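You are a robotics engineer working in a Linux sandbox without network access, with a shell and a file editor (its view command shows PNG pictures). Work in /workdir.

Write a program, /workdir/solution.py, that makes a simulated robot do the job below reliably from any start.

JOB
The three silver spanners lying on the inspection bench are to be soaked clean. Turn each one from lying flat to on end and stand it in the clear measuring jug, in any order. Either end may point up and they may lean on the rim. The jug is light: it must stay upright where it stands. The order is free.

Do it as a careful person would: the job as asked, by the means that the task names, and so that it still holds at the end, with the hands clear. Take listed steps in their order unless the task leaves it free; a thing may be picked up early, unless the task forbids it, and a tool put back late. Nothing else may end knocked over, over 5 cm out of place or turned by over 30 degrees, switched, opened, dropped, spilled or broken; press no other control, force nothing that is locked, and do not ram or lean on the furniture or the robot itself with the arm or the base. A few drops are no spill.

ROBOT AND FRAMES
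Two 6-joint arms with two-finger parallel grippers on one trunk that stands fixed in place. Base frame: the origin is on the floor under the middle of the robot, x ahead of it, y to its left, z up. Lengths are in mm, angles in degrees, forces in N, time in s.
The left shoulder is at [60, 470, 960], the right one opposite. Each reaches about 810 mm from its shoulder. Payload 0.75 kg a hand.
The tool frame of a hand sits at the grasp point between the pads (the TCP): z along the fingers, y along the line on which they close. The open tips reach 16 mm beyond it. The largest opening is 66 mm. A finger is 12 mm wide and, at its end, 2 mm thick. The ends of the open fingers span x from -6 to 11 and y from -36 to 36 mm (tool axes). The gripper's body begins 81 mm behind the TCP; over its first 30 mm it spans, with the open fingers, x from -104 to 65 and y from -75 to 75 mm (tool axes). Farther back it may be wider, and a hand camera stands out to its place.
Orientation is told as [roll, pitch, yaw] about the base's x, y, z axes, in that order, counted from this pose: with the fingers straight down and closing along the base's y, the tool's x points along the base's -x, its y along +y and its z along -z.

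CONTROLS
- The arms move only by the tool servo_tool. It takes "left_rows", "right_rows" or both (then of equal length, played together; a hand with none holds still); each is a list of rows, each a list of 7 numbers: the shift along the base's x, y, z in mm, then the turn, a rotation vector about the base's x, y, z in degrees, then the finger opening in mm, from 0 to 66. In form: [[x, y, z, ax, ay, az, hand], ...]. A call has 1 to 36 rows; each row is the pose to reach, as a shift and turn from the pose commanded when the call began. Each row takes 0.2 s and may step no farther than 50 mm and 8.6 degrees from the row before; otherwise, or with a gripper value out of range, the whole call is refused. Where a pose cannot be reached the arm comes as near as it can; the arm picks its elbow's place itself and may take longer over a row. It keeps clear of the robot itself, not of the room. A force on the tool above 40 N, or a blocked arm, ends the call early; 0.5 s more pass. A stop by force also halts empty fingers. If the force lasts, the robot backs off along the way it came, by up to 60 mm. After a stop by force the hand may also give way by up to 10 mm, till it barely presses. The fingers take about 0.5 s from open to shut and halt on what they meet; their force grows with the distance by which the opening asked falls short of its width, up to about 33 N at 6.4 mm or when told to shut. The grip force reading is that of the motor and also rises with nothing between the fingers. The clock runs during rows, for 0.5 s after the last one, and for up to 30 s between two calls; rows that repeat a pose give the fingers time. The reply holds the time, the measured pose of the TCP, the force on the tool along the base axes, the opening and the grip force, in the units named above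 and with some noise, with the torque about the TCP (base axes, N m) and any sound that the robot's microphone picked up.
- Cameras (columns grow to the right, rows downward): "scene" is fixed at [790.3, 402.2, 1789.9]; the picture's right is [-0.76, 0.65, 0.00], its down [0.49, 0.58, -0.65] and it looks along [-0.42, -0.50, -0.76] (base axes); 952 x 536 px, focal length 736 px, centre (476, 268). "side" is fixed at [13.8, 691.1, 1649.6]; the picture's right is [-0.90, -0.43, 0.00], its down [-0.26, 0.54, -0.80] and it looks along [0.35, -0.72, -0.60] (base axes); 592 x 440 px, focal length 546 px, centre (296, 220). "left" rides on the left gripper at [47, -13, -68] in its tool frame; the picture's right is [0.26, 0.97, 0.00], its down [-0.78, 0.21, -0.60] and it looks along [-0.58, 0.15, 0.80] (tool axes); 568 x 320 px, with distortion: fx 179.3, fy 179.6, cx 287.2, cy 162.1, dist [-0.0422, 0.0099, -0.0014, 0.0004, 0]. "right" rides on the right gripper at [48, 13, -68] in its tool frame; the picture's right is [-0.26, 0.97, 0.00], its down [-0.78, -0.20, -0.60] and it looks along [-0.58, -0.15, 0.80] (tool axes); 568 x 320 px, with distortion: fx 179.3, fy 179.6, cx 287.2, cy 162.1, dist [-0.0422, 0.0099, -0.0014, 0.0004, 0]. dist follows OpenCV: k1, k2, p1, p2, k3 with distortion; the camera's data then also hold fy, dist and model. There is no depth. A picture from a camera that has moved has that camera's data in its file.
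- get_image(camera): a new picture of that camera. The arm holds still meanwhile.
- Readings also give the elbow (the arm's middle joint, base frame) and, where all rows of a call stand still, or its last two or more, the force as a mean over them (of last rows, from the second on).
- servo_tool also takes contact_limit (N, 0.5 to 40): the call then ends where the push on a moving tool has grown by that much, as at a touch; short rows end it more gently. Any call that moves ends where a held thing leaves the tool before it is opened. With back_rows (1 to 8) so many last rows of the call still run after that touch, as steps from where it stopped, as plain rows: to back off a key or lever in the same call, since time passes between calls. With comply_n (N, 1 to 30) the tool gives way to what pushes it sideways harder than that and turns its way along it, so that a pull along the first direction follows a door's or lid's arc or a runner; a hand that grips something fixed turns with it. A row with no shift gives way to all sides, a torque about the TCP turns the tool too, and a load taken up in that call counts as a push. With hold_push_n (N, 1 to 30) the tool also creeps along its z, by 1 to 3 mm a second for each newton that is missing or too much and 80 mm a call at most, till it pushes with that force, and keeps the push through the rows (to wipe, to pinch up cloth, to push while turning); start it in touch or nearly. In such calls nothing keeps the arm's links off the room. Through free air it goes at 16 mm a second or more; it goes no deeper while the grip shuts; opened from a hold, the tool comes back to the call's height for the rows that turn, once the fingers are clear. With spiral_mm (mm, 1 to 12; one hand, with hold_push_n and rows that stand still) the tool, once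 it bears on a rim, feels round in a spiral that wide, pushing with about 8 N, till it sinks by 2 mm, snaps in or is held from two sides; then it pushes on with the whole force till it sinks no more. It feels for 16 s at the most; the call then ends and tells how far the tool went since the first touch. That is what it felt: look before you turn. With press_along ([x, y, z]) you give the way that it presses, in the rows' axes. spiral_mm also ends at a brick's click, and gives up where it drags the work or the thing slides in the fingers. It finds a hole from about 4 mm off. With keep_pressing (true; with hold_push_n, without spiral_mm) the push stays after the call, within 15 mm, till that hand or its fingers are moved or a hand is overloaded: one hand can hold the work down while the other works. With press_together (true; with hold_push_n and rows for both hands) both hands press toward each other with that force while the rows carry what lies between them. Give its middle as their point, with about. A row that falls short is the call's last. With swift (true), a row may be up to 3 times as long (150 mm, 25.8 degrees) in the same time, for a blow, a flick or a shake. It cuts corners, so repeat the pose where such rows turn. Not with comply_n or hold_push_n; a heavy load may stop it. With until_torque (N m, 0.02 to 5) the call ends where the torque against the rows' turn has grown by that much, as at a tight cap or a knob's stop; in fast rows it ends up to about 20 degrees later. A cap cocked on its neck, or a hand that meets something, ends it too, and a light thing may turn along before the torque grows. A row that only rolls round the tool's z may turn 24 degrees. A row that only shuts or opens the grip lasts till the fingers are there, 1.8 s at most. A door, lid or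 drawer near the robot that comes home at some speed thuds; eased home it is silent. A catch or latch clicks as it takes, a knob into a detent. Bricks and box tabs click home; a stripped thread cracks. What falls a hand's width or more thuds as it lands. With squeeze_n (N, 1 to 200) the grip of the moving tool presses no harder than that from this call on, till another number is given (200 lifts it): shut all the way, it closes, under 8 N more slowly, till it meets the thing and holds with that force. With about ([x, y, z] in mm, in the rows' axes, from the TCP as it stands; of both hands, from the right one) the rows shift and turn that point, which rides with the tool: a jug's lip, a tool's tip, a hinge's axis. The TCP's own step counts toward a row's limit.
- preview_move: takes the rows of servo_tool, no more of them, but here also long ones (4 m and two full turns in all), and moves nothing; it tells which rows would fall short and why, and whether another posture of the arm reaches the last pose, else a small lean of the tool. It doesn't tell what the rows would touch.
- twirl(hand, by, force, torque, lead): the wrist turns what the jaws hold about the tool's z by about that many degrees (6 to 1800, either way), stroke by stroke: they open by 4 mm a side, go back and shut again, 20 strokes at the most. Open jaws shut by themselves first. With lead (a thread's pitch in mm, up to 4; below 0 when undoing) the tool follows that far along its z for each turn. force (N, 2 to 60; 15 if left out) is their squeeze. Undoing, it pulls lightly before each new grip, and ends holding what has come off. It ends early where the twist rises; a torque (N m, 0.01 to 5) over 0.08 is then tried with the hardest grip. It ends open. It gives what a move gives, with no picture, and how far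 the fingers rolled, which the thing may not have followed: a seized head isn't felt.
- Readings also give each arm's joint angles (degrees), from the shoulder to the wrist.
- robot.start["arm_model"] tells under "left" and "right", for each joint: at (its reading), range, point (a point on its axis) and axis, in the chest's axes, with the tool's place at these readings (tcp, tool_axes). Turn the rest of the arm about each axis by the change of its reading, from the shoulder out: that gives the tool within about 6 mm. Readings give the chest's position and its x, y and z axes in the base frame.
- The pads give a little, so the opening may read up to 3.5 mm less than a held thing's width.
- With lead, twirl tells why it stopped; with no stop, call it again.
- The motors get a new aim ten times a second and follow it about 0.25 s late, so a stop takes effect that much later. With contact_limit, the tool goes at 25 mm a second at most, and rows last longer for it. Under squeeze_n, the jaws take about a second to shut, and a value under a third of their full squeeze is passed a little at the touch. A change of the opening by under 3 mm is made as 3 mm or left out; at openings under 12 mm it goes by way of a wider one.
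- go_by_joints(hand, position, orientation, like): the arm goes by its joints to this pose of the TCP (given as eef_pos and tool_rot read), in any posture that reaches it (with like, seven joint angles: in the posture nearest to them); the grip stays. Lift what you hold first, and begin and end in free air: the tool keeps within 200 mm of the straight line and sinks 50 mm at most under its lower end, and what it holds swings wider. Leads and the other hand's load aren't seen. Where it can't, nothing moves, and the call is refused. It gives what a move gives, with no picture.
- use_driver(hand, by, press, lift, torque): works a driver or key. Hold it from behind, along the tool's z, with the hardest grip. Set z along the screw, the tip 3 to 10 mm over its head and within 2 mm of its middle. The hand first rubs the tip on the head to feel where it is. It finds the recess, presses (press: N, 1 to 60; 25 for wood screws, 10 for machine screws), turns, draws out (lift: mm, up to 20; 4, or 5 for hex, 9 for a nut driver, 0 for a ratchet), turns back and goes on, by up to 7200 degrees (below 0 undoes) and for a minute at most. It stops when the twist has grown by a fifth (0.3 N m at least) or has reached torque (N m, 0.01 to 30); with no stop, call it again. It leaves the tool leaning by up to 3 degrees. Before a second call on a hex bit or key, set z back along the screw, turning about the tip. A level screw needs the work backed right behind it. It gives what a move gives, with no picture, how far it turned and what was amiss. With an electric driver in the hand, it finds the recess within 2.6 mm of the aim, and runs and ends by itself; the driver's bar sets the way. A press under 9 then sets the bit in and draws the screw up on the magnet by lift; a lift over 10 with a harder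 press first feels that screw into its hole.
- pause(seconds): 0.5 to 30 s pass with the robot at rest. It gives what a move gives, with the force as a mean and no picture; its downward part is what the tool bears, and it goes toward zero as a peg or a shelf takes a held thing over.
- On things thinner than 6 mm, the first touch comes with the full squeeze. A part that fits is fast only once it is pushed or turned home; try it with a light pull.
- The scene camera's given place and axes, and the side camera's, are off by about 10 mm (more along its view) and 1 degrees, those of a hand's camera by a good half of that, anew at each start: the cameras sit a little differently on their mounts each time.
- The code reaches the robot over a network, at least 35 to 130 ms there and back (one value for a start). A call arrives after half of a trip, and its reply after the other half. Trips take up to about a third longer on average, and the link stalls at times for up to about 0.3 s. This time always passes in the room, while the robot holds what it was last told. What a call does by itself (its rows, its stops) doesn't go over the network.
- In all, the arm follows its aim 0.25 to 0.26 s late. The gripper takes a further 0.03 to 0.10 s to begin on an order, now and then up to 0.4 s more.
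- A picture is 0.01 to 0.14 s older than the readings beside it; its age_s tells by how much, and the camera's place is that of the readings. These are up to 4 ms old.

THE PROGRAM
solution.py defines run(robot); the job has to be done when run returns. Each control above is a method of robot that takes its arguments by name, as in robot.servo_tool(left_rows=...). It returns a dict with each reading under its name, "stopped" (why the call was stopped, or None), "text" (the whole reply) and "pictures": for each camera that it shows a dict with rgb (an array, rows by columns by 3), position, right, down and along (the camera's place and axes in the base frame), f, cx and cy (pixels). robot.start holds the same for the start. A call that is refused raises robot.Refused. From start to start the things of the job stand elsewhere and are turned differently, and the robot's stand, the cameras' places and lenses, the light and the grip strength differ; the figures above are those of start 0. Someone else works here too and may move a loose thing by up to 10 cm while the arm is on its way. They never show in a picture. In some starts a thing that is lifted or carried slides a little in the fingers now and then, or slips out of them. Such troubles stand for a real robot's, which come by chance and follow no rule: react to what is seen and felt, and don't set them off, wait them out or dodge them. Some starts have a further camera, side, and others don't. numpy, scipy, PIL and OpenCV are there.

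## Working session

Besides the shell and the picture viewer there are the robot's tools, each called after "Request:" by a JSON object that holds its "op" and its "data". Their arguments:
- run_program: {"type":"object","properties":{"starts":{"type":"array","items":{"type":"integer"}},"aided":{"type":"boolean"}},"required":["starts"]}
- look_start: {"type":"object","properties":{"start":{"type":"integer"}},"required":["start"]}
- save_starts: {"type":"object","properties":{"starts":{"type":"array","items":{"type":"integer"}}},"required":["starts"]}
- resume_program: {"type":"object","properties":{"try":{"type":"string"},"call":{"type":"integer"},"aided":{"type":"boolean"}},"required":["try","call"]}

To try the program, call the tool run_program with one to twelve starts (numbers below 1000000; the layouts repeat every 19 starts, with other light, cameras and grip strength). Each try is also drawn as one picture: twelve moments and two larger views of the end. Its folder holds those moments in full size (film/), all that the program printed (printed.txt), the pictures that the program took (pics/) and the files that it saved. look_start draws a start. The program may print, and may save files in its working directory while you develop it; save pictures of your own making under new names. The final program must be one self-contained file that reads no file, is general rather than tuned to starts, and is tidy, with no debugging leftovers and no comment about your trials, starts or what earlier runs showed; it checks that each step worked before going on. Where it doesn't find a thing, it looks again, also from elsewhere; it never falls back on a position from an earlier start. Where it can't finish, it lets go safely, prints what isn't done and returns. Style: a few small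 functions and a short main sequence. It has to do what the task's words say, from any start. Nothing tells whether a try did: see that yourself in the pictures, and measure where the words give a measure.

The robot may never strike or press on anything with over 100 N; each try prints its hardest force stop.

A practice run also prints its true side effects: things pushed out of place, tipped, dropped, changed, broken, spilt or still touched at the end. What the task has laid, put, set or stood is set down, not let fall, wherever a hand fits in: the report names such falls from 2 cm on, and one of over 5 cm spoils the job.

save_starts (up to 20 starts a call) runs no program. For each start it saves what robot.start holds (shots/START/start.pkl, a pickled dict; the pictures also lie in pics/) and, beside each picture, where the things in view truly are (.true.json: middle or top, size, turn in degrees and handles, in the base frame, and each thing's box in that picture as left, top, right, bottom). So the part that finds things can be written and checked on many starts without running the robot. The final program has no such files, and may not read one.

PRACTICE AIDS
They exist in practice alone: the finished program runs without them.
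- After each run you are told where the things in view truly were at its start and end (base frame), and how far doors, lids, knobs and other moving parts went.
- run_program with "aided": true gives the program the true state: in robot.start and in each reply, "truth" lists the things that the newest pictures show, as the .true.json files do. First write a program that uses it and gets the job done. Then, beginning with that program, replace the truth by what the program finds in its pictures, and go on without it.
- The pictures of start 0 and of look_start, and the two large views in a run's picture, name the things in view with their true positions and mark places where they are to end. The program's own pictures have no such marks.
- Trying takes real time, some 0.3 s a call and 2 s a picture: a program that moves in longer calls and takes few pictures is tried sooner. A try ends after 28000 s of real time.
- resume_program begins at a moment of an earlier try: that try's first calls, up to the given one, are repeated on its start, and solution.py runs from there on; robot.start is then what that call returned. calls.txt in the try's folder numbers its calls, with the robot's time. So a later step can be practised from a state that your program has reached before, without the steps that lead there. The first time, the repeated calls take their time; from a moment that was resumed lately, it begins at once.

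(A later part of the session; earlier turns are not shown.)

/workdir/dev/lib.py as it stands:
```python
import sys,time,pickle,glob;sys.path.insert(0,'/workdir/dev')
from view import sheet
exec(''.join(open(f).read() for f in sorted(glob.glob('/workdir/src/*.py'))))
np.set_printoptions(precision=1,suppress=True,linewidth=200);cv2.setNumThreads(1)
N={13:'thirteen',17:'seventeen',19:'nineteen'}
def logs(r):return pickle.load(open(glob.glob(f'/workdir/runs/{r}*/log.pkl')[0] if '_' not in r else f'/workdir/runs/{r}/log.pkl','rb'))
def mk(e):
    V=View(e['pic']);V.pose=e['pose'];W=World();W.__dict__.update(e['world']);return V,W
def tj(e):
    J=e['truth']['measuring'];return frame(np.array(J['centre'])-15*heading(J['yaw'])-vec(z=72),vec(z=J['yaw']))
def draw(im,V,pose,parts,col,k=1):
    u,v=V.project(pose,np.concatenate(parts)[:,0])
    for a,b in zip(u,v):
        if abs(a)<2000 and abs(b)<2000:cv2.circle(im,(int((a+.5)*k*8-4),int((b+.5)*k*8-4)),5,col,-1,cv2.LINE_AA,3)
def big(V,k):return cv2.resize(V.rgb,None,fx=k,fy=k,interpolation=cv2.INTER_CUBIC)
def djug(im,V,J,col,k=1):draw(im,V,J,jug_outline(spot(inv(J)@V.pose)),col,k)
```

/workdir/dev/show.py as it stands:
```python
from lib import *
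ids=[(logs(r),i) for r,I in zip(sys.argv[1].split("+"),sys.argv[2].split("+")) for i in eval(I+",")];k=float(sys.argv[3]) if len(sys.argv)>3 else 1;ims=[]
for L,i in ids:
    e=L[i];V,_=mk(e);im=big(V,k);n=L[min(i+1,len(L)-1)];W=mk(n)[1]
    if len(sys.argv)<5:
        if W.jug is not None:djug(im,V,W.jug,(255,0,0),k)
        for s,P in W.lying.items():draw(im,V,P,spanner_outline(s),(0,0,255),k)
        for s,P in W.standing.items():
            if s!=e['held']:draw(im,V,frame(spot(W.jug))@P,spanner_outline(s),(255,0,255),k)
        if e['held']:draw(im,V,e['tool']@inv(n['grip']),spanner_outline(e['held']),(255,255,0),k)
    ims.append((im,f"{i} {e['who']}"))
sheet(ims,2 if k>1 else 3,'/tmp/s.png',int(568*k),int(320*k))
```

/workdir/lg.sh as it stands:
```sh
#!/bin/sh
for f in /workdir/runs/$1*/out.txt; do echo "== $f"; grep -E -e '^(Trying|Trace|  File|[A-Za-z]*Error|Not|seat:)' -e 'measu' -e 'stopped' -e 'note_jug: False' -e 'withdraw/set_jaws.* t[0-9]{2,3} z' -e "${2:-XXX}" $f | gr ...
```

```bash
cd /workdir; tail -22 runs/025_start18/out.txt | cut -c1-200; ./lg.sh 025_start9 'fit_astride|plan_pick|plan_stand'
```

```text
Trying again: there is no clear way
Trying again: there is no clear way
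Trying again: there is no clear way
Trying again: there is no clear way
Trying again: there is no clear way
Trying again: there is no clear way
Trying again: there is no clear way
Trying again: there is no clear way
Trying again: there is no clear way
Trying again: there is no clear way
Trying again: there is no clear way
Trying again: there is no clear way
Trying again: there is no clear way
Trying again: there is no clear way
Trying again: there is no clear way
Trying again: there is no clear way
Trying again: there is no clear way
Trying again: there is no clear way
Trying again: there is no clear way
Trying again: there is no clear way
Not done: standing the 17 mm spanner in the jug
Not done: standing the 19 mm spanner in the jug
== /workdir/runs/025_start9/out.txt
pick: right 13 tip[28.6] lean36 az0 
fit_astride: 0.28 [-4. -1.2 -6.2]
stand: 0.9 foot[-7. 7.] lean18 az21 tool36 q[545. 36. 69. 26. 60. 135.]
stand: 0.8 foot[-8. 7.] lean19 az19 tool34 q[544. 36. 69. 25. 59. 139.]
seat: True high -5 true 4.0 jugz -5
 #34 66s withdraw/set_jaws o27.9 [thirt [500 -59 947] y66 t69 z3]
pick: right 17 tip[21.4] lean36 az0 
fit_astride: 0.16 [-2.3 4.1 -2.2]
Trying again: the spanner is not between the fingers as planned
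pick: right 17 tip[21.4] lean36 az0 
fit_astride: 0.24 [-5. 3.2 -8.7]
stand: 3.0 foot[-18. -18.] lean19 az-14 tool-39 q[547. 48. 69. -29. 61. -136.]
stand: 1.9 foot[-22. -18.] lean19 az-23 tool-36 q[540. 46. 68. -26. 59. -136.]
seat: True high 2 true 3.0 jugz -1
 #87 168s withdraw/set_jaws o32.0 [seven [522 -97 953] y23 t59 z1]
pick: left 19 tip[0. 0. -6.] lean20 az-170 side6 drag to [304.4 -48.8 866. ]
note_jug: False [-7.8 10.4 0. ] score 0.18 z 2 sag [0. 0.]
pick: left 19 tip[0. 0. -6.] lean44 az-162 side6 drag to [270.1 -50.1 866. ]
fit_astride: 0.22 [-6.3 10.9 -9.3]
fit_astride: 0.25 [1.8 7.6 1.5]
 #113 222s grasp/pinch o23.8 SLIP [ninet [400 -52 865] y-65 t1 z-2]
pick: right 19 tip[17.8] lean44 az-6 side-6 drag to [329.7 -47. 866. ]
pick: right 19 tip[-17.8] lean32 az-160 side6 drag to [270.1 -50.1 866. ]
fit_astride: 0.28 [5. -1.4 -7.3]
 #134 270s grasp/pinch o0.0 SLIP [ninet [412 -44 865] y-70 t1 z-2] [measu [518 -88 932] y0 t0 z0] [seven [525 -95 953] y23 t59 z2] [thirt [503 -58 947] y66 t68 z3]
pick: right 19 tip[0. 0. -6.] lean44 az-162 side6 drag to [270.1 -50.1 866. ]
pick: right 19 tip[0. 0. -6.] lean32 az-160 side6 drag to [270.1 -50.1 866. ]
fit_astride: 0.24 [6.2 4.8 -6.1]
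 #148 300s grasp/pinch o21.1 [ninet [418 -45 865] y-61 t1 z-2] [measu [532 -80 932] y1 t0 z0] [seven [539 -87 952] y23 t59 z2] [thirt [516 -53 945] y65 t66 z3]
 #149 302s next_step/lay_down o0.0 SLIP [ninet [422 -43 865] y-62 t1 z-2] [measu [535 -78 932] y2 t0 z0] [seven [542 -85 952] y24 t59 z2] [thirt [518 -55 944] y63 t64 z3]
pick: right 19 tip[0. 0. -6.] lean44 az-162 side6 drag to [270.1 -50.1 866. ]
pick: right 19 tip[0. 0. -6.] lean32 az-160 side6 drag to [270.1 -50.1 866. ]
fit_astride: 0.27 [5.9 8.8 -5.6]
fit_astride: 0.21 [3. 0.5 -8. ]
 #169 336s grasp/pinch o0.0 SLIP [ninet [435 -37 865] y-62 t1 z-2] [measu [548 -70 932] y2 t0 z0] [seven [554 -76 952] y25 t58 z2] [thirt [531 -46 944] y63 t64 z3]
pick: right 19 tip[0. 0. -6.] lean44 az-162 side6 drag to [270.1 -50.1 866. ]
fit_astride: 0.24 [5.3 1.5 3.3]
 #182 367s grasp/pinch o0.0 SLIP [ninet [445 -34 865] y-59 t1 z-2] [measu [560 -62 932] y3 t0 z0] [seven [566 -68 952] y26 t58 z2] [thirt [541 -39 944] y64 t64 z3]
pick: right 19 tip[0. 0. -6.] lean44 az-162 side6 drag to [270.1 -50.1 866. ]
pick: right 19 tip[0. 0. -6.] lean32 az-160 side6 drag to [270.1 -50.1 866. ]
fit_astride: 0.22 [9.6 3.4 -4.6]
fit_astride: 0.20 [6.3 1.3 -8.7]
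 #200 400s grasp/pinch o0.0 SLIP [ninet [459 -27 865] y-62 t1 z-2] [measu [568 -56 932] y4 t0 z0] [seven [574 -62 952] y27 t58 z2] [thirt [549 -34 944] y65 t64 z3]
pick: right 19 tip[0. 0. -6.] lean44 az-162 side6 drag to [270.1 -50.1 866. ]
pick: right 19 tip[0. 0. -6.] lean32 az-160 side6 drag to [270.1 -50.1 866. ]
fit_astride: 0.28 [5.4 7.4 -4.8]
fit_astride: 0.24 [11.5 -0.3 -6.4]
 #220 434s grasp/pinch o0.0 SLIP [ninet [472 -21 865] y-61 t1 z-2] [measu [581 -46 932] y6 t0 z0] [seven [587 -50 952] y30 t58 z2] [thirt [562 -24 944] y67 t64 z3]
pick: left 19 tip[-17.8] lean44 az-162 side6 drag to [392.4 -45.8 866. ]
pick: left 19 tip[0. 0. -6.] lean44 az-162 side6 drag to [392.4 -45.8 866. ]
fit_astride: 0.23 [3.9 9.6 -7.2]
fit_astride: 0.24 [-4.2 10.5 -7.4]
 #241 482s grasp/pinch o0.0 SLIP [ninet [484 -17 865] y-60 t1 z-2] [measu [591 -38 932] y10 t0 z0] [seven [597 -41 952] y34 t58 z2] [thirt [570 -17 944] y70 t64 z3]
pick: left 19 tip[0. 0. -6.] lean44 az-162 side6 drag to [392.4 -45.8 866. ]
fit_astride: 0.23 [8. 10.7 1. ]
fit_astride: 0.23 [2.8 9.5 -7.1]
 #260 517s grasp/pinch o0.0 SLIP [ninet [493 -15 865] y-59 t1 z-2] [measu [597 -32 932] y12 t0 z0] [seven [603 -35 952] y37 t57 z2] [thirt [575 -13 944] y72 t64 z3]
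pick: left 19 tip[0. 0. -6.] lean44 az-162 side6 drag to [392.4 -45.8 866. ]
pick: left 19 tip[-17.8] lean44 az-162 side6 drag to [392.4 -45.8 866. ]
fit_astride: 0.24 [8.5 2.2 -1. ]
fit_astride: 0.21 [8.3 11.9 -5.7]
 #280 554s grasp/pinch o19.4 [ninet [497 -18 865] y-43 t1 z-2] [measu [613 -12 932] y16 t0 z0] [seven [619 -15 952] y39 t57 z3] [thirt [589 6 944] y75 t64 z2]
 #281 555s next_step/lay_down o19.1 [ninet [495 -16 865] y-42 t1 z-2] [measu [615 -10 932] y15 t0 z0] [seven [620 -14 952] y39 t57 z3] [thirt [591 8 944] y74 t64 z2]
 #282 556s next_step/lay_down o19.1 [ninet [494 -15 865] y-40 t1 z-2] [measu [616 -8 932] y14 t0 z0] [seven [621 -11 952] y38 t57 z3] [thirt [592 11 944] y73 t64 z2]
 #283 557s next_step/lay_down o18.7 [ninet [494 -15 870] y-39 t3 z-2] [measu [617 -7 932] y15 t0 z0] [seven [622 -10 952] y39 t57 z3] [thirt [594 12 944] y74 t64 z2]
pick: right 19 tip[-38. 0. -6.] lean4 az180 
pick: right 19 tip[-46. 0. -6.] lean12 az180 
fit_astride: 0.27 [4.4 -1.9 -3.4]
stand: 15.3 foot[-34. 4.] lean18 az-4 tool-8 q[577. 44. 74. -18. 30. -160.]
stand: 13.6 foot[-34. 6.] lean17 az-3 tool-9 q[578. 45. 74. -19. 33. -159.]
seat: True high 4 true 9.0 jugz 3
 #328 649s withdraw/set_jaws o32.2 [ninet [609 8 958] y-134 t59 z0] [thirt [596 16 946] y72 t67 z3]
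```

```bash
cd /workdir; grep -E "pinch|grasp/straddle . n" runs/025_start9/out.txt | cut -c1-110; grep -B1 fit_astride runs/025_start9/out.txt | grep look | cut -c1-70; grep -v "no clear" runs/025_start18/out.txt | tail -42 | cut -c1-220
```

```text
  #11 25s grasp/straddle r n5 d[  0  -1 -20   0   0   0  42] p[268 -87 875] F[-2 -1  7] o41.9  
  #13 29s grasp/pinch r n15 d[0 0 0 0 0 0 0] p[271 -87 874] F[ 0 -4  6] o14.0   [thirt [275 -49 864] y-89 t1 z
  #54 106s grasp/straddle r n6 d[  0  -1 -22   0   0   0  42] p[324 -76 874] F[1 0 7] o41.9  
  #67 132s grasp/straddle r n5 d[  0   0 -20   0   0   0  42] p[324 -80 874] F[2 0 8] o41.8  
  #69 136s grasp/pinch r n15 d[0 0 0 0 0 0 0] p[325 -80 874] F[ 0 -2  7] o18.2  
  #106 212s grasp/straddle l n5 d[  1   1 -19   0   0   0  42] p[380 -66 883] F[-2  3 11] o42.1  
  #111 217s grasp/straddle l n4 d[ -7  -6 -11  -1   0   0  42] p[394 -60 886] F[ 5 -7  3] o41.9  
  #113 222s grasp/pinch l n15 d[0 0 0 0 0 0 0] p[393 -63 882] F[ 0 -2  1] o23.8 stopped in row 10 (left hand):
  #132 266s grasp/straddle r n5 d[ -1   1 -19   0   0   0  42] p[396 -31 883] F[-4 -2 12] o42.7  
  #134 270s grasp/pinch r n15 d[0 0 0 0 0 0 0] p[396 -30 888] F[-1 -2  0] o0.0 stopped in row 13 (right hand):
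  #146 295s grasp/straddle r n6 d[  0   0 -22   0   0   0  42] p[404 -27 883] F[ 3 12 14] o42.3  
  #148 300s grasp/pinch r n15 d[0 0 0 0 0 0 0] p[406 -27 884] F[ 3 10  7] o21.1   [ninet [418 -45 865] y-61 t1
  #162 328s grasp/straddle r n5 d[ -1   0 -19   0   0   0  42] p[408 -27 884] F[ 0  1 12] o41.9  
  #167 332s grasp/straddle r n5 d[ -2   2 -16   0   0   0  42] p[417 -26 884] F[1 4 8] o41.9  
  #169 336s grasp/pinch r n15 d[0 0 0 0 0 0 0] p[418 -25 888] F[-1 -4  0] o0.0 stopped in row 13 (right hand):
  #180 362s grasp/straddle r n6 d[  0   0 -21   1   0   0  42] p[419 -16 884] F[ 0  5 11] o41.9  
  #182 367s grasp/pinch r n15 d[0 0 0 0 0 0 0] p[421 -16 888] F[ -4 -10   0] o0.0 stopped in row 15 (right han
  #193 391s grasp/straddle r n5 d[ -1   1 -19   1   0   0  42] p[434 -16 884] F[ 1  4 11] o42.5  
  #198 396s grasp/straddle r n5 d[ -2   3 -16   0  -1   0  42] p[440 -21 884] F[ 9 18  6] o42.1  
  #200 400s grasp/pinch r n15 d[0 0 0 0 0 0 0] p[442 -18 888] F[-3 -5  0] o0.0 stopped in row 13 (right hand):
  #215 426s grasp/straddle r n4 d[  0   0 -13   0   0   0  42] p[446 -12 884] F[ 9 21 10] o42.1  
  #218 429s grasp/straddle r n6 d[  2  -1 -21  -1   0   0  42] p[452 -12 884] F[-13 -18   7] o41.9  
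  #220 434s grasp/pinch r n15 d[0 0 0 0 0 0 0] p[456 -11 888] F[ -8 -14  -1] o0.0 stopped in row 12 (right han
  #234 474s grasp/straddle l n5 d[  0  -1 -17   0   0   0  42] p[464 -35 884] F[-8 13 12] o41.4  
  #239 478s grasp/straddle l n4 d[ -2  -2 -15   0   0   0  42] p[473 -38 884] F[-2  2  6] o41.8  
  #241 482s grasp/pinch l n15 d[0 0 0 0 0 0 0] p[473 -42 889] F[-3  2  0] o0.0 stopped in row 12 (left hand): 
  #254 510s grasp/straddle l n5 d[  0  -1 -20  -1  -1   0  42] p[462 -20 890] F[ 5 -9  0] o41.6  
  #258 514s grasp/straddle l n6 d[ -1   0 -21   0   0   0  42] p[474 -24 884] F[-1  1  9] o41.2  
  #260 517s grasp/pinch l n15 d[0 0 0 0 0 0 0] p[472 -30 889] F[ 1 -1  0] o0.0 stopped in row 14 (left hand): 
  #273 545s grasp/straddle l n5 d[  0  -1 -18   0   0   0  42] p[462  -4 883] F[-1  1 11] o41.8  
  #278 550s grasp/straddle l n5 d[ -2   1 -16   0   0   0  42] p[466 -10 884] F[ 1 -2  6] o41.9  
  #280 554s grasp/pinch l n15 d[0 0 0 0 0 0 0] p[464 -13 884] F[-1  3  8] o19.4   [ninet [497 -18 865] y-43 t1
  #304 605s grasp/straddle r n4 d[  0   1 -14   0   0   0  42] p[374   8 876] F[11 21  8] o42.1  
  #306 609s grasp/pinch r n15 d[0 0 0 0 0 0 0] p[374   9 877] F[ 7 14  7] o18.2   [ninet [410 -24 865] y-38 t1
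look: view 4 right q[347.  52.  77.  52.  28. -82.] mount 0.26 [ 44.9 
look: view 12 right q[393.  46.  79.  48.  35. -83.] (0.0s)
look: view 15 right q[390.  45.  79.  48.  35. -83.] (0.0s)
look: view 23 left q[488. -58.  82. -12.  17.  23.] (0.4s)
look: view 24 left q[489. -57.  82. -13.  16.  26.] (0.3s)
look: view 27 right q[558.  64.  81. -33.  81. 113.] (0.0s)
look: view 30 right q[571.  63.  81. -33.  85. 113.] (0.0s)
look: view 33 right q[558.  63.  81. -34.  78. 108.] (0.0s)
look: view 34 right q[562.  62.  81. -34.  78. 107.] (0.0s)
look: view 37 right q[575.  66.  83. -45.  84. 111.] (0.0s)
look: view 40 right q[576.  61.  81. -33.  80. 102.] (0.0s)
look: view 41 right q[574.  60.  81. -33.  79. 101.] (0.0s)
look: view 44 right q[586.  60.  81. -33.  82. 100.] (0.0s)
look: view 45 right q[590.  60.  81. -33.  83.  99.] (0.0s)
look: view 48 left q[519. -56.  83.  36.  28. -41.] (0.0s)
look: view 49 left q[526. -56.  83.  35.  29. -40.] (0.0s)
look: view 52 left q[505. -56.  82.  39.  26. -44.] (0.0s)
look: view 53 left q[516. -55.  83.  37.  28. -42.] (0.0s)
look: view 56 left q[492. -55.  83.  43.  25. -48.] (0.0s)
look: view 57 left q[499. -55.  83.  42.  26. -48.] (0.0s)
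look: view 61 right q[586.  61.  79. -12.  88.  97.] (0.0s)
  #72 141s check_jug/travel l n19 d[137 178   1  12 -14  22   0] p[ 509  289 1101] F[-18   7 -11] o16.0   [seven [ 507  294 1048] y130 t70 z89]
  #73 pic left 
note_grip: v19 0.26 tip[-27.7   2.1  15.3] lean74 az-178 side-1 true [11.7  0.7 18.2]
look: view 19 left q[ 574.  -23.   54.    2.  101. -164.] (0.4s)
note_jug: False [0.9 1.1 0. ] score 0.16 z -2 sag [2.  2.9] (0.3s)
  #74 146s check_jug/travel l n13 d[  5   2  59  -3 -11 -15   0] p[ 515  290 1160] F[-17   6 -13] o16.0   [seven [ 524  292 1109] y81 t81 z146]
  #75 pic left 
note_grip: v20 0.27 tip[-28.    1.1  15.7] lean74 az179 side-0 true [ 9.4 -0.1 20. ]
look: view 20 left q[ 577.  -22.   47.    1.   96. -150.] (0.5s)
note_jug: True [-3.2  4.6  0. ] score 0.20 z -3 sag [2.  2.9] (0.4s)
plan_stand: 277.4 foot[-40.  -8.] lean18 az-8 tool134 q[ 604.  -41.   66.    2.  111. -179.] entry[ 614.  -39.   48.   -1.  116. -178.] centre [485.5 106.4 960.1] (0.2s)
  #76 pic left  [seven [ 525  292 1109] y81 t81 z147]
note_grip: v21 0.28 tip[-28.1   0.9  15.7] lean74 az179 side-1 true [ 9.4 -0.2 18.6]
look: view 21 left q[ 577.  -22.   48.    1.   96. -150.] (0.4s)
  #77 154s check_jug/travel l n19 d[-134 -205  -60   -9   17   -7    0] p[ 380   89 1101] F[-12  14 -10] o16.0   [seven [ 371   82 1046] y156 t79 z84]
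  #78 pic left 
note_grip: v22 0.27 tip[-27.1   0.   12.5] lean72 az178 side-0 true [14.8  2.5 14.8]
look: view 22 left q[ 564.  -46.   54.  -11.   93. -170.] (0.5s)
note_jug: True [-1.2 -0.4  0. ] score 0.32 z -4 sag [2.8 3.1] (0.1s)
plan_stand: 249.3 foot[-36.   3.] lean19 az-18 tool92 q[ 609.  -42.   66.    6.  114. -178.] entry[ 613.  -39.   48.   -1.  113. -177.] centre [491.7 106.9 959.3] (0.2s)
  #79 159s line_up/travel l n18 d[ 85  53  76   2 -10  16   0] p[ 440  156 1169] F[-2  1  0] o16.0   [seven [ 442  154 1114] y133 t78 z153]
  #80 160s travel/reach l n3 d[ 24 -15   8  -4  -5   0   0] p[ 448  153 1174] F[-4  2  1] o16.0   [seven [ 451  149 1119] y130 t81 z158]
  #81 161s travel/reach l n2 d[ 17 -11   3  -2  -3   0   0] p[ 450  152 1174] F[-4  2  1] o16.0   [seven [ 454  148 1119] y130 t81 z158]
  #82 162s travel/reach l n2 d[ 14 -10   3  -2  -2   0   0] p[ 452  151 1174] F[-2  1  0] o16.0   [seven [ 456  147 1119] y129 t82 z158]
  #83 pic left 
note_grip: v23 0.27 tip[-29.4  -1.2  12.7] lean72 az-176 side-1 true [11.6 -0.2 13.5]
look: view 23 left q[ 607.  -39.   48.   -2.  116. -177.] (0.5s)
plan_stand: 283.9 foot[-37.  -2.] lean19 az-7 tool122 q[ 612.  -41.   66.    2.  115. -177.] entry[ 615.  -39.   48.   -1.  114. -177.] centre [492.7 108.3 959.6] (0.2s)
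  #84 163s lower/reach l n2 d[ 11 -11   5  -1  -2   0   0] p[ 454  150 1174] F[-3  1  1] o16.0   [seven [ 459  145 1120] y128 t82 z158]
  #85 164s lower/reach l n2 d[ 9 -9  5 -1 -1  0  0] p[ 456  148 1174] F[0 2 1] o16.0   [seven [ 461  143 1120] y127 t83 z158]
  #86 165s lower/reach l n2 d[ 7 -8  5  0 -1  0  0] p[ 456  148 1174] F[0 1 2] o16.0   [seven [ 462  142 1120] y126 t83 z159]
  #87 167s stand/lower l n6 d[ 13 -14 -49   3   2   0   0] p[ 472  133 1121] F[ 8 -6  7] o16.0   [measu [513 109 932] y-2 t0 z0] [seven [ 475  130 1064] y125 t81 z102] [thirt [525 121 945] y164 t76 z-1]
  #88 167s stand/lower l n1 d[-3  0  0  0  0  1  0] p[ 472  133 1120] F[ 8 -6  6] o16.0  
  #89 168s stand/lower l n1 d[-3  0  0  0  0  1  0] p[ 474  132 1106] F[ 23 -20  13] o16.0   [seven [ 476  130 1049] y126 t80 z88]
  #90 169s stand/lower l n4 d[  9 -13 -30   4   4   1   0] p[ 474  132 1106] F[ 23 -20  13] o16.0  
  #91 170s stand/lower l n2 d[ 0  0 31  0  0  0  0] p[ 468  136 1141] F[-5  4 -3] o15.6   [seven [ 473  132 1080] y122 t83 z118]
Trying again: the spanner did not reach the jug's floor
  #92 171s withdraw/reach l n5 d[-6  4 39 -3 -2  0  0] p[ 466  138 1150] F[-5  3 -2] o15.6   [seven [ 472  133 1087] y121 t84 z125]
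  #93 172s withdraw/reach l n4 d[-4  2 30 -2 -2  0  0] p[ 464  140 1153] F[-1  2  0] o15.6   [seven [ 471  134 1093] y118 t84 z131]
  #94 173s withdraw/reach l n4 d[-2  1 26 -2 -1  0  0] p[ 463  139 1154] F[ 0  0 -1] o15.6   [seven [ 471  133 1089] y122 t84 z127]
Not done: standing the 17 mm spanner in the jug
Not done: standing the 19 mm spanner in the jug
```

```bash
cd /workdir; grep -n "" runs/025_start18/out.txt | sed -n '75,150p' | cut -c1-170 | uniq -f1 | grep -vE "^1(2[89]|3[0-9]):  #"; cd dev; python3 show.py 025_start9+025_start18 23,27,34+17,18,19 1
```

```text
75:  #44 87s travel/reach l n2 d[  2  -4 -16   1   0   0  42] p[331 217 919] F[0 0 5] o41.8  
76:  #45 pic left 
77:look: view 11 left q[381. -39.  66. -10.  57.  58.] (0.0s)
78:fit_lying: 0.70 shift [ 0.3 -3.6  1.2] turn [ 1.4  0.1 -2.2] err [-3.9 -0.3  2.2] (0.1s)
79:  #46 89s grasp/reach l n3 d[ -2 -18 -13 -18   1  -3  42] p[328 200 901] F[ 7 -4  1] o41.8  
80:  #47 90s grasp/reach l n1 d[ 1 -1  5 -1  0  0 42] p[328 199 901] F[10 -7  0] o41.8  
81:  #48 90s grasp/reach l n1 d[ 1  0  5  0 -1  0 42] p[329 200 903] F[ 6 -4 -4] o41.8  
82:  #49 91s straddle/reach l n2 d[ 0 -1 -9  0  0  0 42] p[333 199 903] F[ 6 -2  3] o41.8  
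83:  #50 92s straddle/reach l n2 d[-4  0 -9  0  1  0 42] p[329 200 898] F[ 1 -1  5] o41.8  
84:  #51 93s straddle/reach l n1 d[ 0  0 -4  1  1  0 42] p[328 200 892] F[-2  4  3] o41.8  
85:  #52 95s grasp/straddle l n5 d[  1  -1 -17   0   0   0  42] p[331 198 876] F[ 1  0 10] o41.8  
86:  #53 pic left 
87:look: view 12 left q[342. -33.  74. -38.  42.  88.] (0.0s)
88:fit_astride: 0.28 [ 7.8 -4.  -4. ] (0.2s)
89:  #54 96s straddle/reach l n4 d[-5 -5 18  0  0  0 42] p[321 197 878] F[ 0 -1 -8] o41.8  
90:  #55 98s straddle/reach l n3 d[ 4 -3 16 -1 -2  0 42] p[326 192 895] F[ 0  0 -9] o41.8  
91:  #56 99s grasp/straddle l n6 d[  0   1 -21   0   0   0  42] p[328 191 889] F[2 0 7] o41.8  
92:  #57 pic left 
93:look: view 13 left q[341. -34.  72. -38.  42.  87.] (0.0s)
94:fit_astride: 0.23 [ 0.8 -0.2 -4.7] (0.1s)
95:  #58 104s grasp/pinch l n15 d[0 0 0 0 0 0 0] p[328 191 878] F[-2  1  7] o16.3  
96:  #59 106s withdraw/reach l n9 d[-3  3 68 -6 -6  0  0] p[326 194 933] F[ 8 -8 -6] o16.0   [seven [332 154 907] y-88 t20 z7]
97:  #60 108s next_step/line_up l n6 d[ 0  0 60 -6 -6  0  0] p[324 194 990] F[ 1 -2 -9] o16.0   [seven [333 153 966] y-85 t21 z67]
98:  #61 pic left 
99:note_grip: v14 0.21 tip[-18.5  -2.9   7.3] lean70 az177 side1 true [15.7  5.8 15.8]
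100:look: view 14 left q[330. -32.  57. -44.  43.  91.] (0.7s)
101:  #62 115s check_jug/travel l n23 d[ 125   57  140   41  -31 -100    0] p[ 454  248 1141] F[-18  10 -15] o16.0   [seven [ 444  249 1089] y160 t67 z133]
102:  #63 116s travel/reach l n2 d[ -5   3 -11   5  -1   1   0] p[ 454  251 1120] F[ 18 -11  10] o16.0   [seven [ 445  257 1067] y150 t65 z112]
103:  #64 117s travel/reach l n1 d[-5  0 10 -1 -1  0  0] p[ 450  250 1126] F[ 22 -13  12] o16.0   [seven [ 441  255 1074] y150 t66 z118]
104:  #65 pic left 
105:note_grip: v15 0.24 tip[-29.6   0.7  15.5] lean74 az174 side1 true [ 9.3  1.7 21.8]
106:look: view 15 left q[574. -31.  50.   4. 110. 172.] (0.6s)
107:note_jug: True [0.2 0.2 0. ] score 0.22 z -1 sag [0.6 4.1] (0.3s)
108:plan_stand: 359.4 foot[-40.  -2.] lean15 az-5 tool78 q[597. -41.  65.   3. 104. 176.] entry[620. -40.  48.   1. 116. 177.] centre [486.9 114.8 961.4] (0.1s)
109:Trying again: there is no clear way
110:  #66 pic left 
111:note_grip: v16 0.27 tip[-30.6   2.3  15.4] lean75 az175 side0 true [ 8.1  1.7 22. ]
112:look: view 16 left q[573. -31.  50.   3. 109. 172.] (0.5s)
113:  #67 128s check_jug/travel l n36 d[ -91  -52   21   -3   -8 -146    0] p[ 359  199 1151] F[ 15 -12  10] o16.0   [seven [ 362  187 1102] y-20 t73 z142]
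114:  #68 133s check_jug/travel l n19 d[ 17 -84 -47   7  26 107   0] p[ 369  120 1112] F[-14  14 -12] o16.0   [seven [ 355  114 1063] y157 t73 z103]
115:  #69 134s travel/reach l n2 d[  7  -6 -12   3   2  -1   0] p[ 377  112 1099] F[-16  15 -14] o16.0   [seven [ 361  109 1050] y154 t70 z91]
116:  #70 pic left 
117:note_grip: v17 0.32 tip[-27.    1.2  15.8] lean74 az177 side0 true [10.5  3.2 22. ]
118:look: view 17 left q[ 570.  -42.   54.  -16.  102. -167.] (0.5s)
119:note_jug: True [0.9 1.1 0. ] score 0.18 z -6 sag [2.  2.9] (0.3s)
120:plan_stand: 314.9 foot[-40.  -9.] lean19 az-9 tool141 q[ 614.  -42.   66.    3.  117. -179.] entry[ 617.  -39.   48.   -1.  116. -178.] centre [485.2 103.9 959.4] (0.
121:Trying again: there is no clear way
122:  #71 pic left 
123:note_grip: v18 0.31 tip[-27.1   1.4  15.5] lean74 az176 side1 true [10.4  2.7 20.2]
124:look: view 18 left q[ 574.  -42.   55.  -16.  104. -168.] (0.6s)
125:  #72 141s check_jug/travel l n19 d[137 178   1  12 -14  22   0] p[ 509  289 1101] F[-18   7 -11] o16.0   [seven [ 507  294 1048] y130 t70 z89]
126:  #73 pic left 
127:note_grip: v19 0.26 tip[-27.7   2.1  15.3] lean74 az-178 side-1 true [11.7  0.7 18.2]
128:look: view 19 left q[ 574.  -23.   54.    2.  101. -164.] (0.4s)
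129:note_jug: False [0.9 1.1 0. ] score 0.16 z -2 sag [2.  2.9] (0.3s)
132:note_grip: v20 0.27 tip[-28.    1.1  15.7] lean74 az179 side-0 true [ 9.4 -0.1 20. ]
133:look: view 20 left q[ 577.  -22.   47.    1.   96. -150.] (0.5s)
134:note_jug: True [-3.2  4.6  0. ] score 0.20 z -3 sag [2.  2.9] (0.4s)
135:plan_stand: 277.4 foot[-40.  -8.] lean18 az-8 tool134 q[ 604.  -41.   66.    2.  111. -179.] entry[ 614.  -39.   48.   -1.  116. -178.] centre [485.5 106.4 960.1] (0.
136:Trying again: there is no clear way
138:note_grip: v21 0.28 tip[-28.1   0.9  15.7] lean74 az179 side-1 true [ 9.4 -0.2 18.6]
139:look: view 21 left q[ 577.  -22.   48.    1.   96. -150.] (0.4s)
140:  #77 154s check_jug/travel l n19 d[-134 -205  -60   -9   17   -7    0] p[ 380   89 1101] F[-12  14 -10] o16.0   [seven [ 371   82 1046] y156 t79 z84]
141:  #78 pic left 
142:note_grip: v22 0.27 tip[-27.1   0.   12.5] lean72 az178 side-0 true [14.8  2.5 14.8]
143:look: view 22 left q[ 564.  -46.   54.  -11.   93. -170.] (0.5s)
144:note_jug: True [-1.2 -0.4  0. ] score 0.32 z -4 sag [2.8 3.1] (0.1s)
145:plan_stand: 249.3 foot[-36.   3.] lean19 az-18 tool92 q[ 609.  -42.   66.    6.  114. -178.] entry[ 613.  -39.   48.   -1.  113. -177.] centre [491.7 106.9 959.3] (0.
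146:  #79 159s line_up/travel l n18 d[ 85  53  76   2 -10  16   0] p[ 440  156 1169] F[-2  1  0] o16.0   [seven [ 442  154 1114] y133 t78 z153]
147:  #80 160s travel/reach l n3 d[ 24 -15   8  -4  -5   0   0] p[ 448  153 1174] F[-4  2  1] o16.0   [seven [ 451  149 1119] y130 t81 z158]
148:  #81 161s travel/reach l n2 d[ 17 -11   3  -2  -3   0   0] p[ 450  152 1174] F[-4  2  1] o16.0   [seven [ 454  148 1119] y130 t81 z158]
149:  #82 162s travel/reach l n2 d[ 14 -10   3  -2  -2   0   0] p[ 452  151 1174] F[-2  1  0] o16.0   [seven [ 456  147 1119] y129 t82 z158]
150:  #83 pic left 
```

View /tmp/s.png

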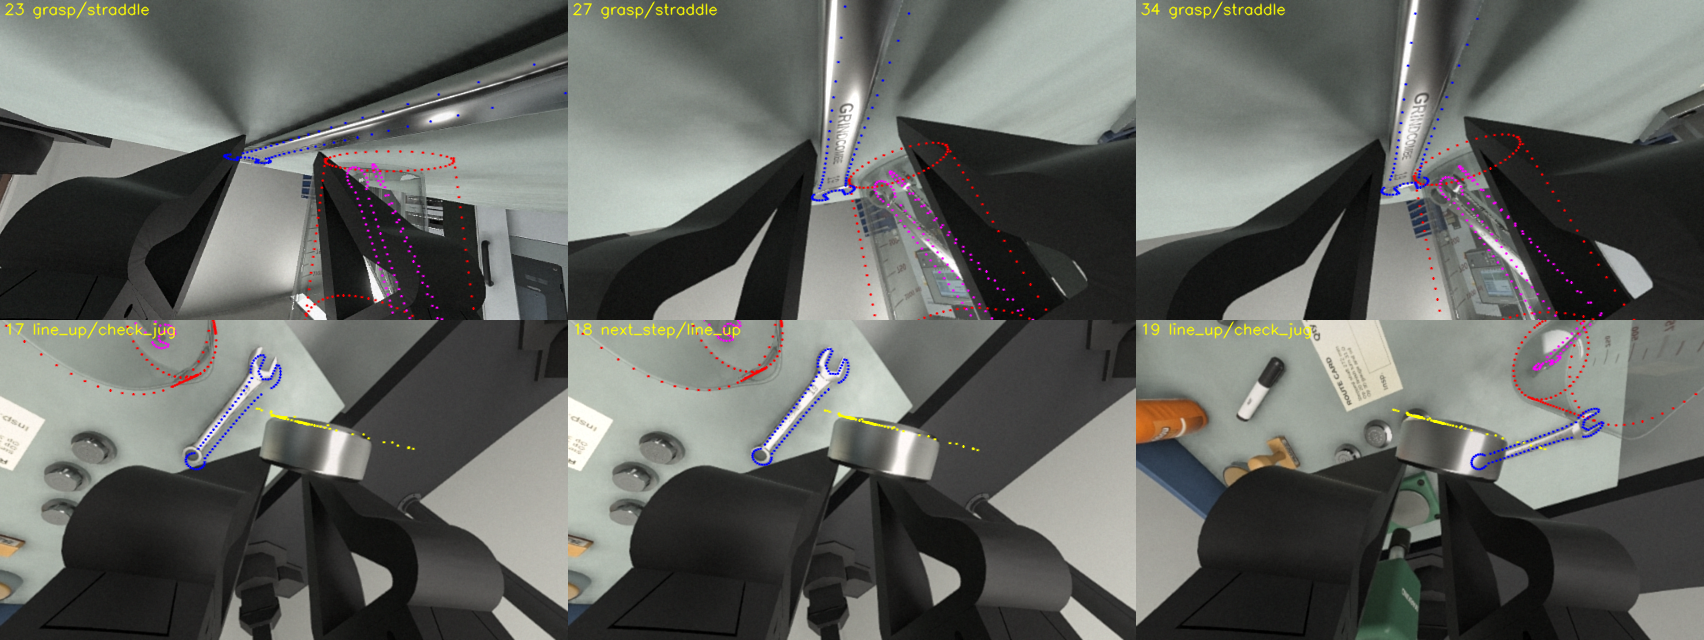

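```bash
cd /workdir; grep -E "note_grip.*lean(4[4-9]|[5-9][0-9])" runs/02[0-5]*/out.txt | cut -c6-120 | grep -v 025_start18; echo; for f in runs/02[0-5]*/out.txt; do awk -v f=$f '/^plan_pick/{p=$0} /grasp\/pinch/{ if(p~/drag/){ match($0,/ o[0-9.]+.*/); s=substr($0,RSTART,200); sub(/stopped in.*one/,"SLIP",s); print substr(f,6,11), substr(p,12,62), substr(s,1,75)}}' $f; done | grep -v 025_start9 | sed -E 's/ +/ /g'
```

```text
022_start0/out.txt:note_grip: v34 0.13 tip[21.1 -0.8 -4.3] lean45 az-3 side1 true [15.5  4.8 -5.9]
022_start5/out.txt:note_grip: v18 0.18 tip[23.7 -0.8 -4.3] lean44 az5 side-1 true [-10.8  -2.9   6.5]
022_start9/out.txt:note_grip: v4 0.16 tip[34.1 -1.2 -5.7] lean45 az-2 side-0 true [51.3  3.5 -2.9]
022_start9/out.txt:note_grip: v10 0.13 tip[25.7  0.9  5.1] lean45 az3 side0 true [51.6 -3.2 -4.3]
025_start5/out.txt:note_grip: v5 0.13 tip[ 22.8  -1.2 -13.1] lean44 az-3 side0 true [18.5 18.2 -5.3]
025_start5/out.txt:note_grip: v6 0.15 tip[40.7  1.3 -0.7] lean61 az0 side-0 true [14.4  3.5 -2.5]
025_start5/out.txt:note_grip: v14 0.15 tip[53.3  2.3 22.2] lean49 az1 side1 true [19.3 11.6 -5.4]
025_start5/out.txt:note_grip: v15 0.15 tip[25.1 -0.9 -3.8] lean45 az-2 side0 true [  4.8  -4.7 -10.5]
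025_start5/out.txt:note_grip: v17 0.14 tip[19.5  0.5  3.6] lean45 az1 side0 true [  4.6 -14.9 -11. ]
025_start5/out.txt:note_grip: v23 0.15 tip[-43.6   2.4  -9.6] lean44 az178 side-0 true [-27.7  -0.2  -0.7]
025_start5/out.txt:note_grip: v25 0.13 tip[-65.6   3.   -9.7] lean44 az178 side0 true [-25.4  15.9  -1.8]
025_start7/out.txt:note_grip: v19 0.19 tip[-42.8   1.  -12.4] lean57 az179 side0 true [-18.4   4.3 -23.7]
025_start7/out.txt:note_grip: v20 0.22 tip[-50.9  -4.8 -14.9] lean52 az-176 side-1 true [-24.2   3.  -30.9]
025_start7/out.txt:note_grip: v21 0.24 tip[-57.9  -2.2 -17.8] lean55 az-178 side-1 true [-32.1   2.4 -32.9]
025_start7/out.txt:note_grip: v22 0.24 tip[-53.9  -1.3 -17.9] lean55 az-179 side-1 true [-28.8   2.2 -32.6]
025_start7/out.txt:note_grip: v23 0.26 tip[-58.7  -1.6 -17.3] lean55 az-178 side-1 true [-30.6   3.  -30.7]
025_start7/out.txt:note_grip: v24 0.27 tip[-59.4  -1.6 -17.3] lean55 az-178 side-1 true [-31.5   3.9 -31. ]
025_start7/out.txt:note_grip: v25 0.25 tip[-48.7   0.8 -11.9] lean56 az178 side1 true [-20.9   3.5 -25.4]
025_start7/out.txt:note_grip: v26 0.24 tip[-44.1   1.1 -11. ] lean58 az178 side1 true [-18.4   2.9 -24.4]
025_start7/out.txt:note_grip: v27 0.25 tip[-43.4   0.1 -10.7] lean58 az-178 side-1 true [-17.7   3.2 -23.4]
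025_start7/out.txt:note_grip: v28 0.25 tip[-37.4  -2.  -11.8] lean59 az178 side1 true [ -5.2   3.7 -23.4]
025_start7/out.txt:note_grip: v29 0.26 tip[-43.4  -1.8  -5.1] lean61 az-177 side-0 true [-14.2   3.1 -15.8]

020_start10 left 17 tip[ 0. 0. -6.] lean-0 az0 side0 drag to [342.2 55.9 o16.9 [seven [378 50 865] y-90 t1 z-2]
020_start10 left 19 tip[ 0. 0. -6.] lean20 az-170 side6 drag to [381.4 6 o18.7 [ninet [444 50 865] y-75 t2 z-2]
020_start16 left 19 tip[-17.8 0. -6. ] lean20 az180 side0 drag to [443 o18.9 [ninet [494 99 865] y-90 t1 z-2]
020_start2/ right 13 tip[ 0. 0. -6.] lean-0 az0 side-6 drag to [ 348.3 -1 o12.8 [thirt [389 -90 864] y-133 t1 z-2]
020_start6/ left 19 tip[-17.8 0. -6. ] lean32 az-168 side0 drag to [39 o0.0 
020_start6/ right 19 tip[17.8 0. -6. ] lean44 az-24 side0 drag to [395.1 o21.1 [ninet [454 1 865] y-115 t1 z-2]
020_start6/ left 19 tip[ 0. 0. -6.] lean32 az-172 side6 drag to [383.2 - o19.9 [ninet [402 2 865] y-100 t1 z-2]
021_start4/ left 13 tip[-28.6 0. -6. ] lean44 az180 side0 drag to [371 o11.8 [ninet [495 48 878] y-103 t90 z-9] [thirt [539 -7 872] y-71 t5 z
021_start4/ left 19 tip[-17.8 0. -6. ] lean32 az180 side0 drag to [371 o18.8 [ninet [471 53 865] y-105 t179 z-2]
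021_start4/ left 19 tip[ 0. 0. -6.] lean32 az180 side0 drag to [371.6 49 o18.8 [ninet [462 56 865] y-103 t179 z-2]
021_start4/ left 19 tip[ 0. 0. -6.] lean20 az180 side0 drag to [391.4 49 o19.6 [ninet [441 54 865] y-101 t179 z-2]
022_start0/ right 19 tip[17.8 0. -6. ] lean44 az-24 side0 drag to [381.9 o20.2 [ninet [446 -47 865] y-115 t1 z-2]
022_start4/ left 19 tip[-17.8 0. -6. ] lean-0 az180 side6 drag to [428 o18.6 [ninet [491 106 865] y-89 t1 z-2]
022_start5/ right 13 tip[28.6 0. -6. ] lean-0 az0 side0 drag to [ 358.6 o13.3 
022_start7/ left 19 tip[-17.8 0. -6. ] lean20 az180 side0 drag to [324 o18.7 
022_start8/ right 19 tip[17.8 0. -6. ] lean44 az-24 side0 drag to [402. o20.8 [ninet [454 -50 865] y-116 t1 z-2]
022_start9/ left 19 tip[ 0. 0. -6.] lean32 az-160 side6 drag to [303.3 -5 o18.9 [ninet [397 -53 865] y-64 t2 z-2]
023_start0/ right 19 tip[17.8 0. -6. ] lean44 az-24 side0 drag to [382.7 o19.8 [ninet [446 -48 865] y-113 t1 z-2]
023_start0/ right 19 tip[17.8 0. -6. ] lean-0 az0 side0 drag to [304.2 - o19.8 [ninet [376 -43 865] y-110 t1 z-2]
023_start11 left 19 tip[ 0. 0. -6.] lean20 az180 side0 drag to [329.5 -8 o19.2 [ninet [377 1 865] y-87 t1 z-2]
023_start12 right 19 tip[17.8 0. -6. ] lean44 az-24 side0 drag to [402.5 o21.1 [ninet [451 -47 865] y-117 t1 z-2]
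023_start13 left 19 tip[-17.8 0. -6. ] lean20 az178 side6 drag to [326 o18.7 [ninet [389 149 865] y-90 t2 z-2]
023_start14 right 17 tip[21.4 0. -6. ] lean-0 az0 side0 drag to [ 336.7 o17.8 
023_start14 right 19 tip[17.8 0. -6. ] lean44 az-6 side-6 drag to [ 336. o19.8 [ninet [441 -49 865] y-97 t1 z-2]
024_start11 left 19 tip[ 0. 0. -6.] lean20 az-170 side6 drag to [271.9 - o19.0 [ninet [390 -3 865] y-79 t1 z-2]
024_start15 right 19 tip[17.8 0. -6. ] lean44 az-24 side0 drag to [394.4 o20.5 [ninet [450 -48 865] y-116 t1 z-2]
024_start17 right 19 tip[17.8 0. -6. ] lean44 az-24 side0 drag to [363.5 o19.9 [ninet [438 -46 865] y-111 t1 z-2]
024_start9/ left 19 tip[ 0. 0. -6.] lean20 az-170 side6 drag to [324.1 -5 o18.9 [ninet [391 -54 865] y-75 t2 z-2]
025_start1/ left 19 tip[ 0. 0. -6.] lean20 az-170 side6 drag to [270.9 - o18.7 [ninet [389 -3 866] y-76 t4 z-2]
025_start12 right 19 tip[17.8 0. -6. ] lean44 az-24 side0 drag to [402.4 o19.9 [ninet [450 -48 865] y-114 t1 z-2]
```

```bash
cd /workdir; for s in 1 5 7 12; do ./lg.sh 025_start$s'/..'/025_start$s 'fit_astride' 2>/dev/null | head -0; done; ./lg.sh '025_start[157]' 'fit_astride' | cut -c1-130
```

```text
== /workdir/runs/025_start1/out.txt
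fit_astride: 0.31 [-6.9 0.3 -4.1]
seat: True high -4 true 4.0 jugz -4
 #35 64s withdraw/set_jaws o27.4 [thirt [506 -11 947] y66 t69 z3]
fit_astride: 0.22 [-5.5 2.3 -1.2]
seat: True high -0 true 2.0 jugz -3
 #74 141s withdraw/set_jaws o32.0 [seven [522 -39 952] y44 t59 z2] [thirt [504 -10 947] y69 t69 z3]
fit_astride: 0.24 [0.6 -0.6 -1.7]
fit_astride: 0.24 [3.1 1.5 -8. ]
seat: True high -9 true 3.0 jugz -6
 #138 263s withdraw/set_jaws o32.0 [ninet [512 -56 955] y149 t56 z1] [seven [520 -38 952] y47 t58 z2] [thirt [506 -13 947] y66 t69
== /workdir/runs/025_start12/out.txt
fit_astride: 0.24 [-8.7 -0.2 -4.4]
seat: True high -5 true 3.0 jugz -4
 #34 63s withdraw/set_jaws o28.1 [thirt [558 -90 938] y38 t55 z3]
fit_astride: 0.24 [-13.1 2.1 -6.4]
fit_astride: 0.18 [-4. 1.4 -1.4]
 #78 141s lower/seat o17.8 [measu [563 -92 932] y-1 t0 z0] [seven [557 -105 978] y35 t69 z20] [thirt [558 -91 940] y37 t57 z3]
seat: True high 14 true 20.0 jugz -4
 #80 143s withdraw/set_jaws o31.7 [seven [567 -90 953] y55 t59 z3] [thirt [548 -84 939] y48 t56 z3]
fit_astride: 0.23 [-7.4 5.1 -1.7]
fit_astride: 0.20 [-0.4 1.1 1. ]
fit_astride: 0.23 [-10.2 -3.2 -6.5]
fit_astride: 0.26 [6.6 -0.7 -4.5]
seat: True high 21 true 26.0 jugz -4
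Trying again: the spanner did not reach the jug's floor
seat: True high 9 true 23.0 jugz -5
 #169 306s withdraw/set_jaws o33.8 [ninet [546 -67 970] y63 t54 z18] [thirt [546 -83 939] y47 t56 z3]
== /workdir/runs/025_start18/out.txt
fit_astride: 0.24 [-6.3 -2.8 1.7]
seat: True high -1 true 4.0 jugz -1
 #33 61s withdraw/set_jaws o25.8 [thirt [530 116 946] y166 t70 z1]
fit_astride: 0.28 [7.8 -4. -4. ]
fit_astride: 0.23 [0.8 -0.2 -4.7]
Trying again: there is no clear way
note_jug: False [0.9 1.1 0. ] score 0.16 z -2 sag [2. 2.9]
Trying again: there is no clear way
 #87 167s stand/lower o16.0 [measu [513 109 932] y-2 t0 z0] [seven [475 130 1064] y125 t81 z102] [thirt [525 121 945] y164 t76 z-1
Trying again: the spanner did not reach the jug's floor
Trying again: there is no clear way
Not done: standing the 17 mm spanner in the jug
Not done: standing the 19 mm spanner in the jug
== /workdir/runs/025_start5/out.txt
fit_astride: 0.17 [-2.3 0.4 -5.1]
seat: True high -17 true 4.0 jugz 1
 #36 62s withdraw/set_jaws o27.3 [thirt [492 -291 948] y43 t71 z4]
 #37 64s withdraw/reach o27.3 [measu [477 -325 932] y-44 t0 z0] [thirt [492 -293 948] y43 t71 z4]
fit_astride: 0.27 [-9.7 -2.5 -4.4]
fit_astride: 0.22 [-8.6 -2.6 -1.3]
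seat: True high 0 true 0.0 jugz 4
 #78 138s withdraw/set_jaws o31.6 [seven [501 -330 958] y25 t70 z0]
fit_astride: 0.21 [17.1 -4.8 -1.1]
fit_astride: 0.17 [14.8 -0.8 -2. ]
seat: True high -8 true 15.0 jugz 1
 #126 228s withdraw/set_jaws o32.7 [ninet [481 -306 958] y-161 t60 z0] [seven [492 -329 954] y22 t64 z0] [thirt [490 -292 948] y50
== /workdir/runs/025_start7/out.txt
fit_astride: 0.29 [7. -2.8 -0.5]
seat: True high -2 true 3.0 jugz 0
 #34 66s withdraw/set_jaws o27.2 [thirt [530 118 946] y163 t69 z1]
fit_astride: 0.24 [16.9 -3.7 -2.6]
fit_astride: 0.22 [4.9 -1. 0.8]
Trying again: the fingers missed the shank
fit_astride: 0.20 [11.8 -5.9 -2.2]
fit_astride: 0.22 [12.1 -0.1 -3. ]
Trying again: the spanner did not reach the jug's floor
Trying again: there is no clear way
Trying again: the spanner did not reach the jug's floor
 #121 221s lower/seat o0.0 SLIP [seven [514 105 954] y161 t103 z-2]
fit_astride: 0.19 [4.8 -4.4 0.5]
 #152 288s lower/seat o17.7 [measu [515 110 933] y0 t1 z-1] [thirt [531 121 946] y171 t69 z2]
seat: True high -4 true 4.0 jugz -1
 #155 291s withdraw/set_jaws o31.6 [ninet [513 109 959] y155 t60 z3] [seven [516 102 951] y167 t122 z1]
Trying again: the spanner is not where it was
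Not done: standing the 17 mm spanner in the jug
```

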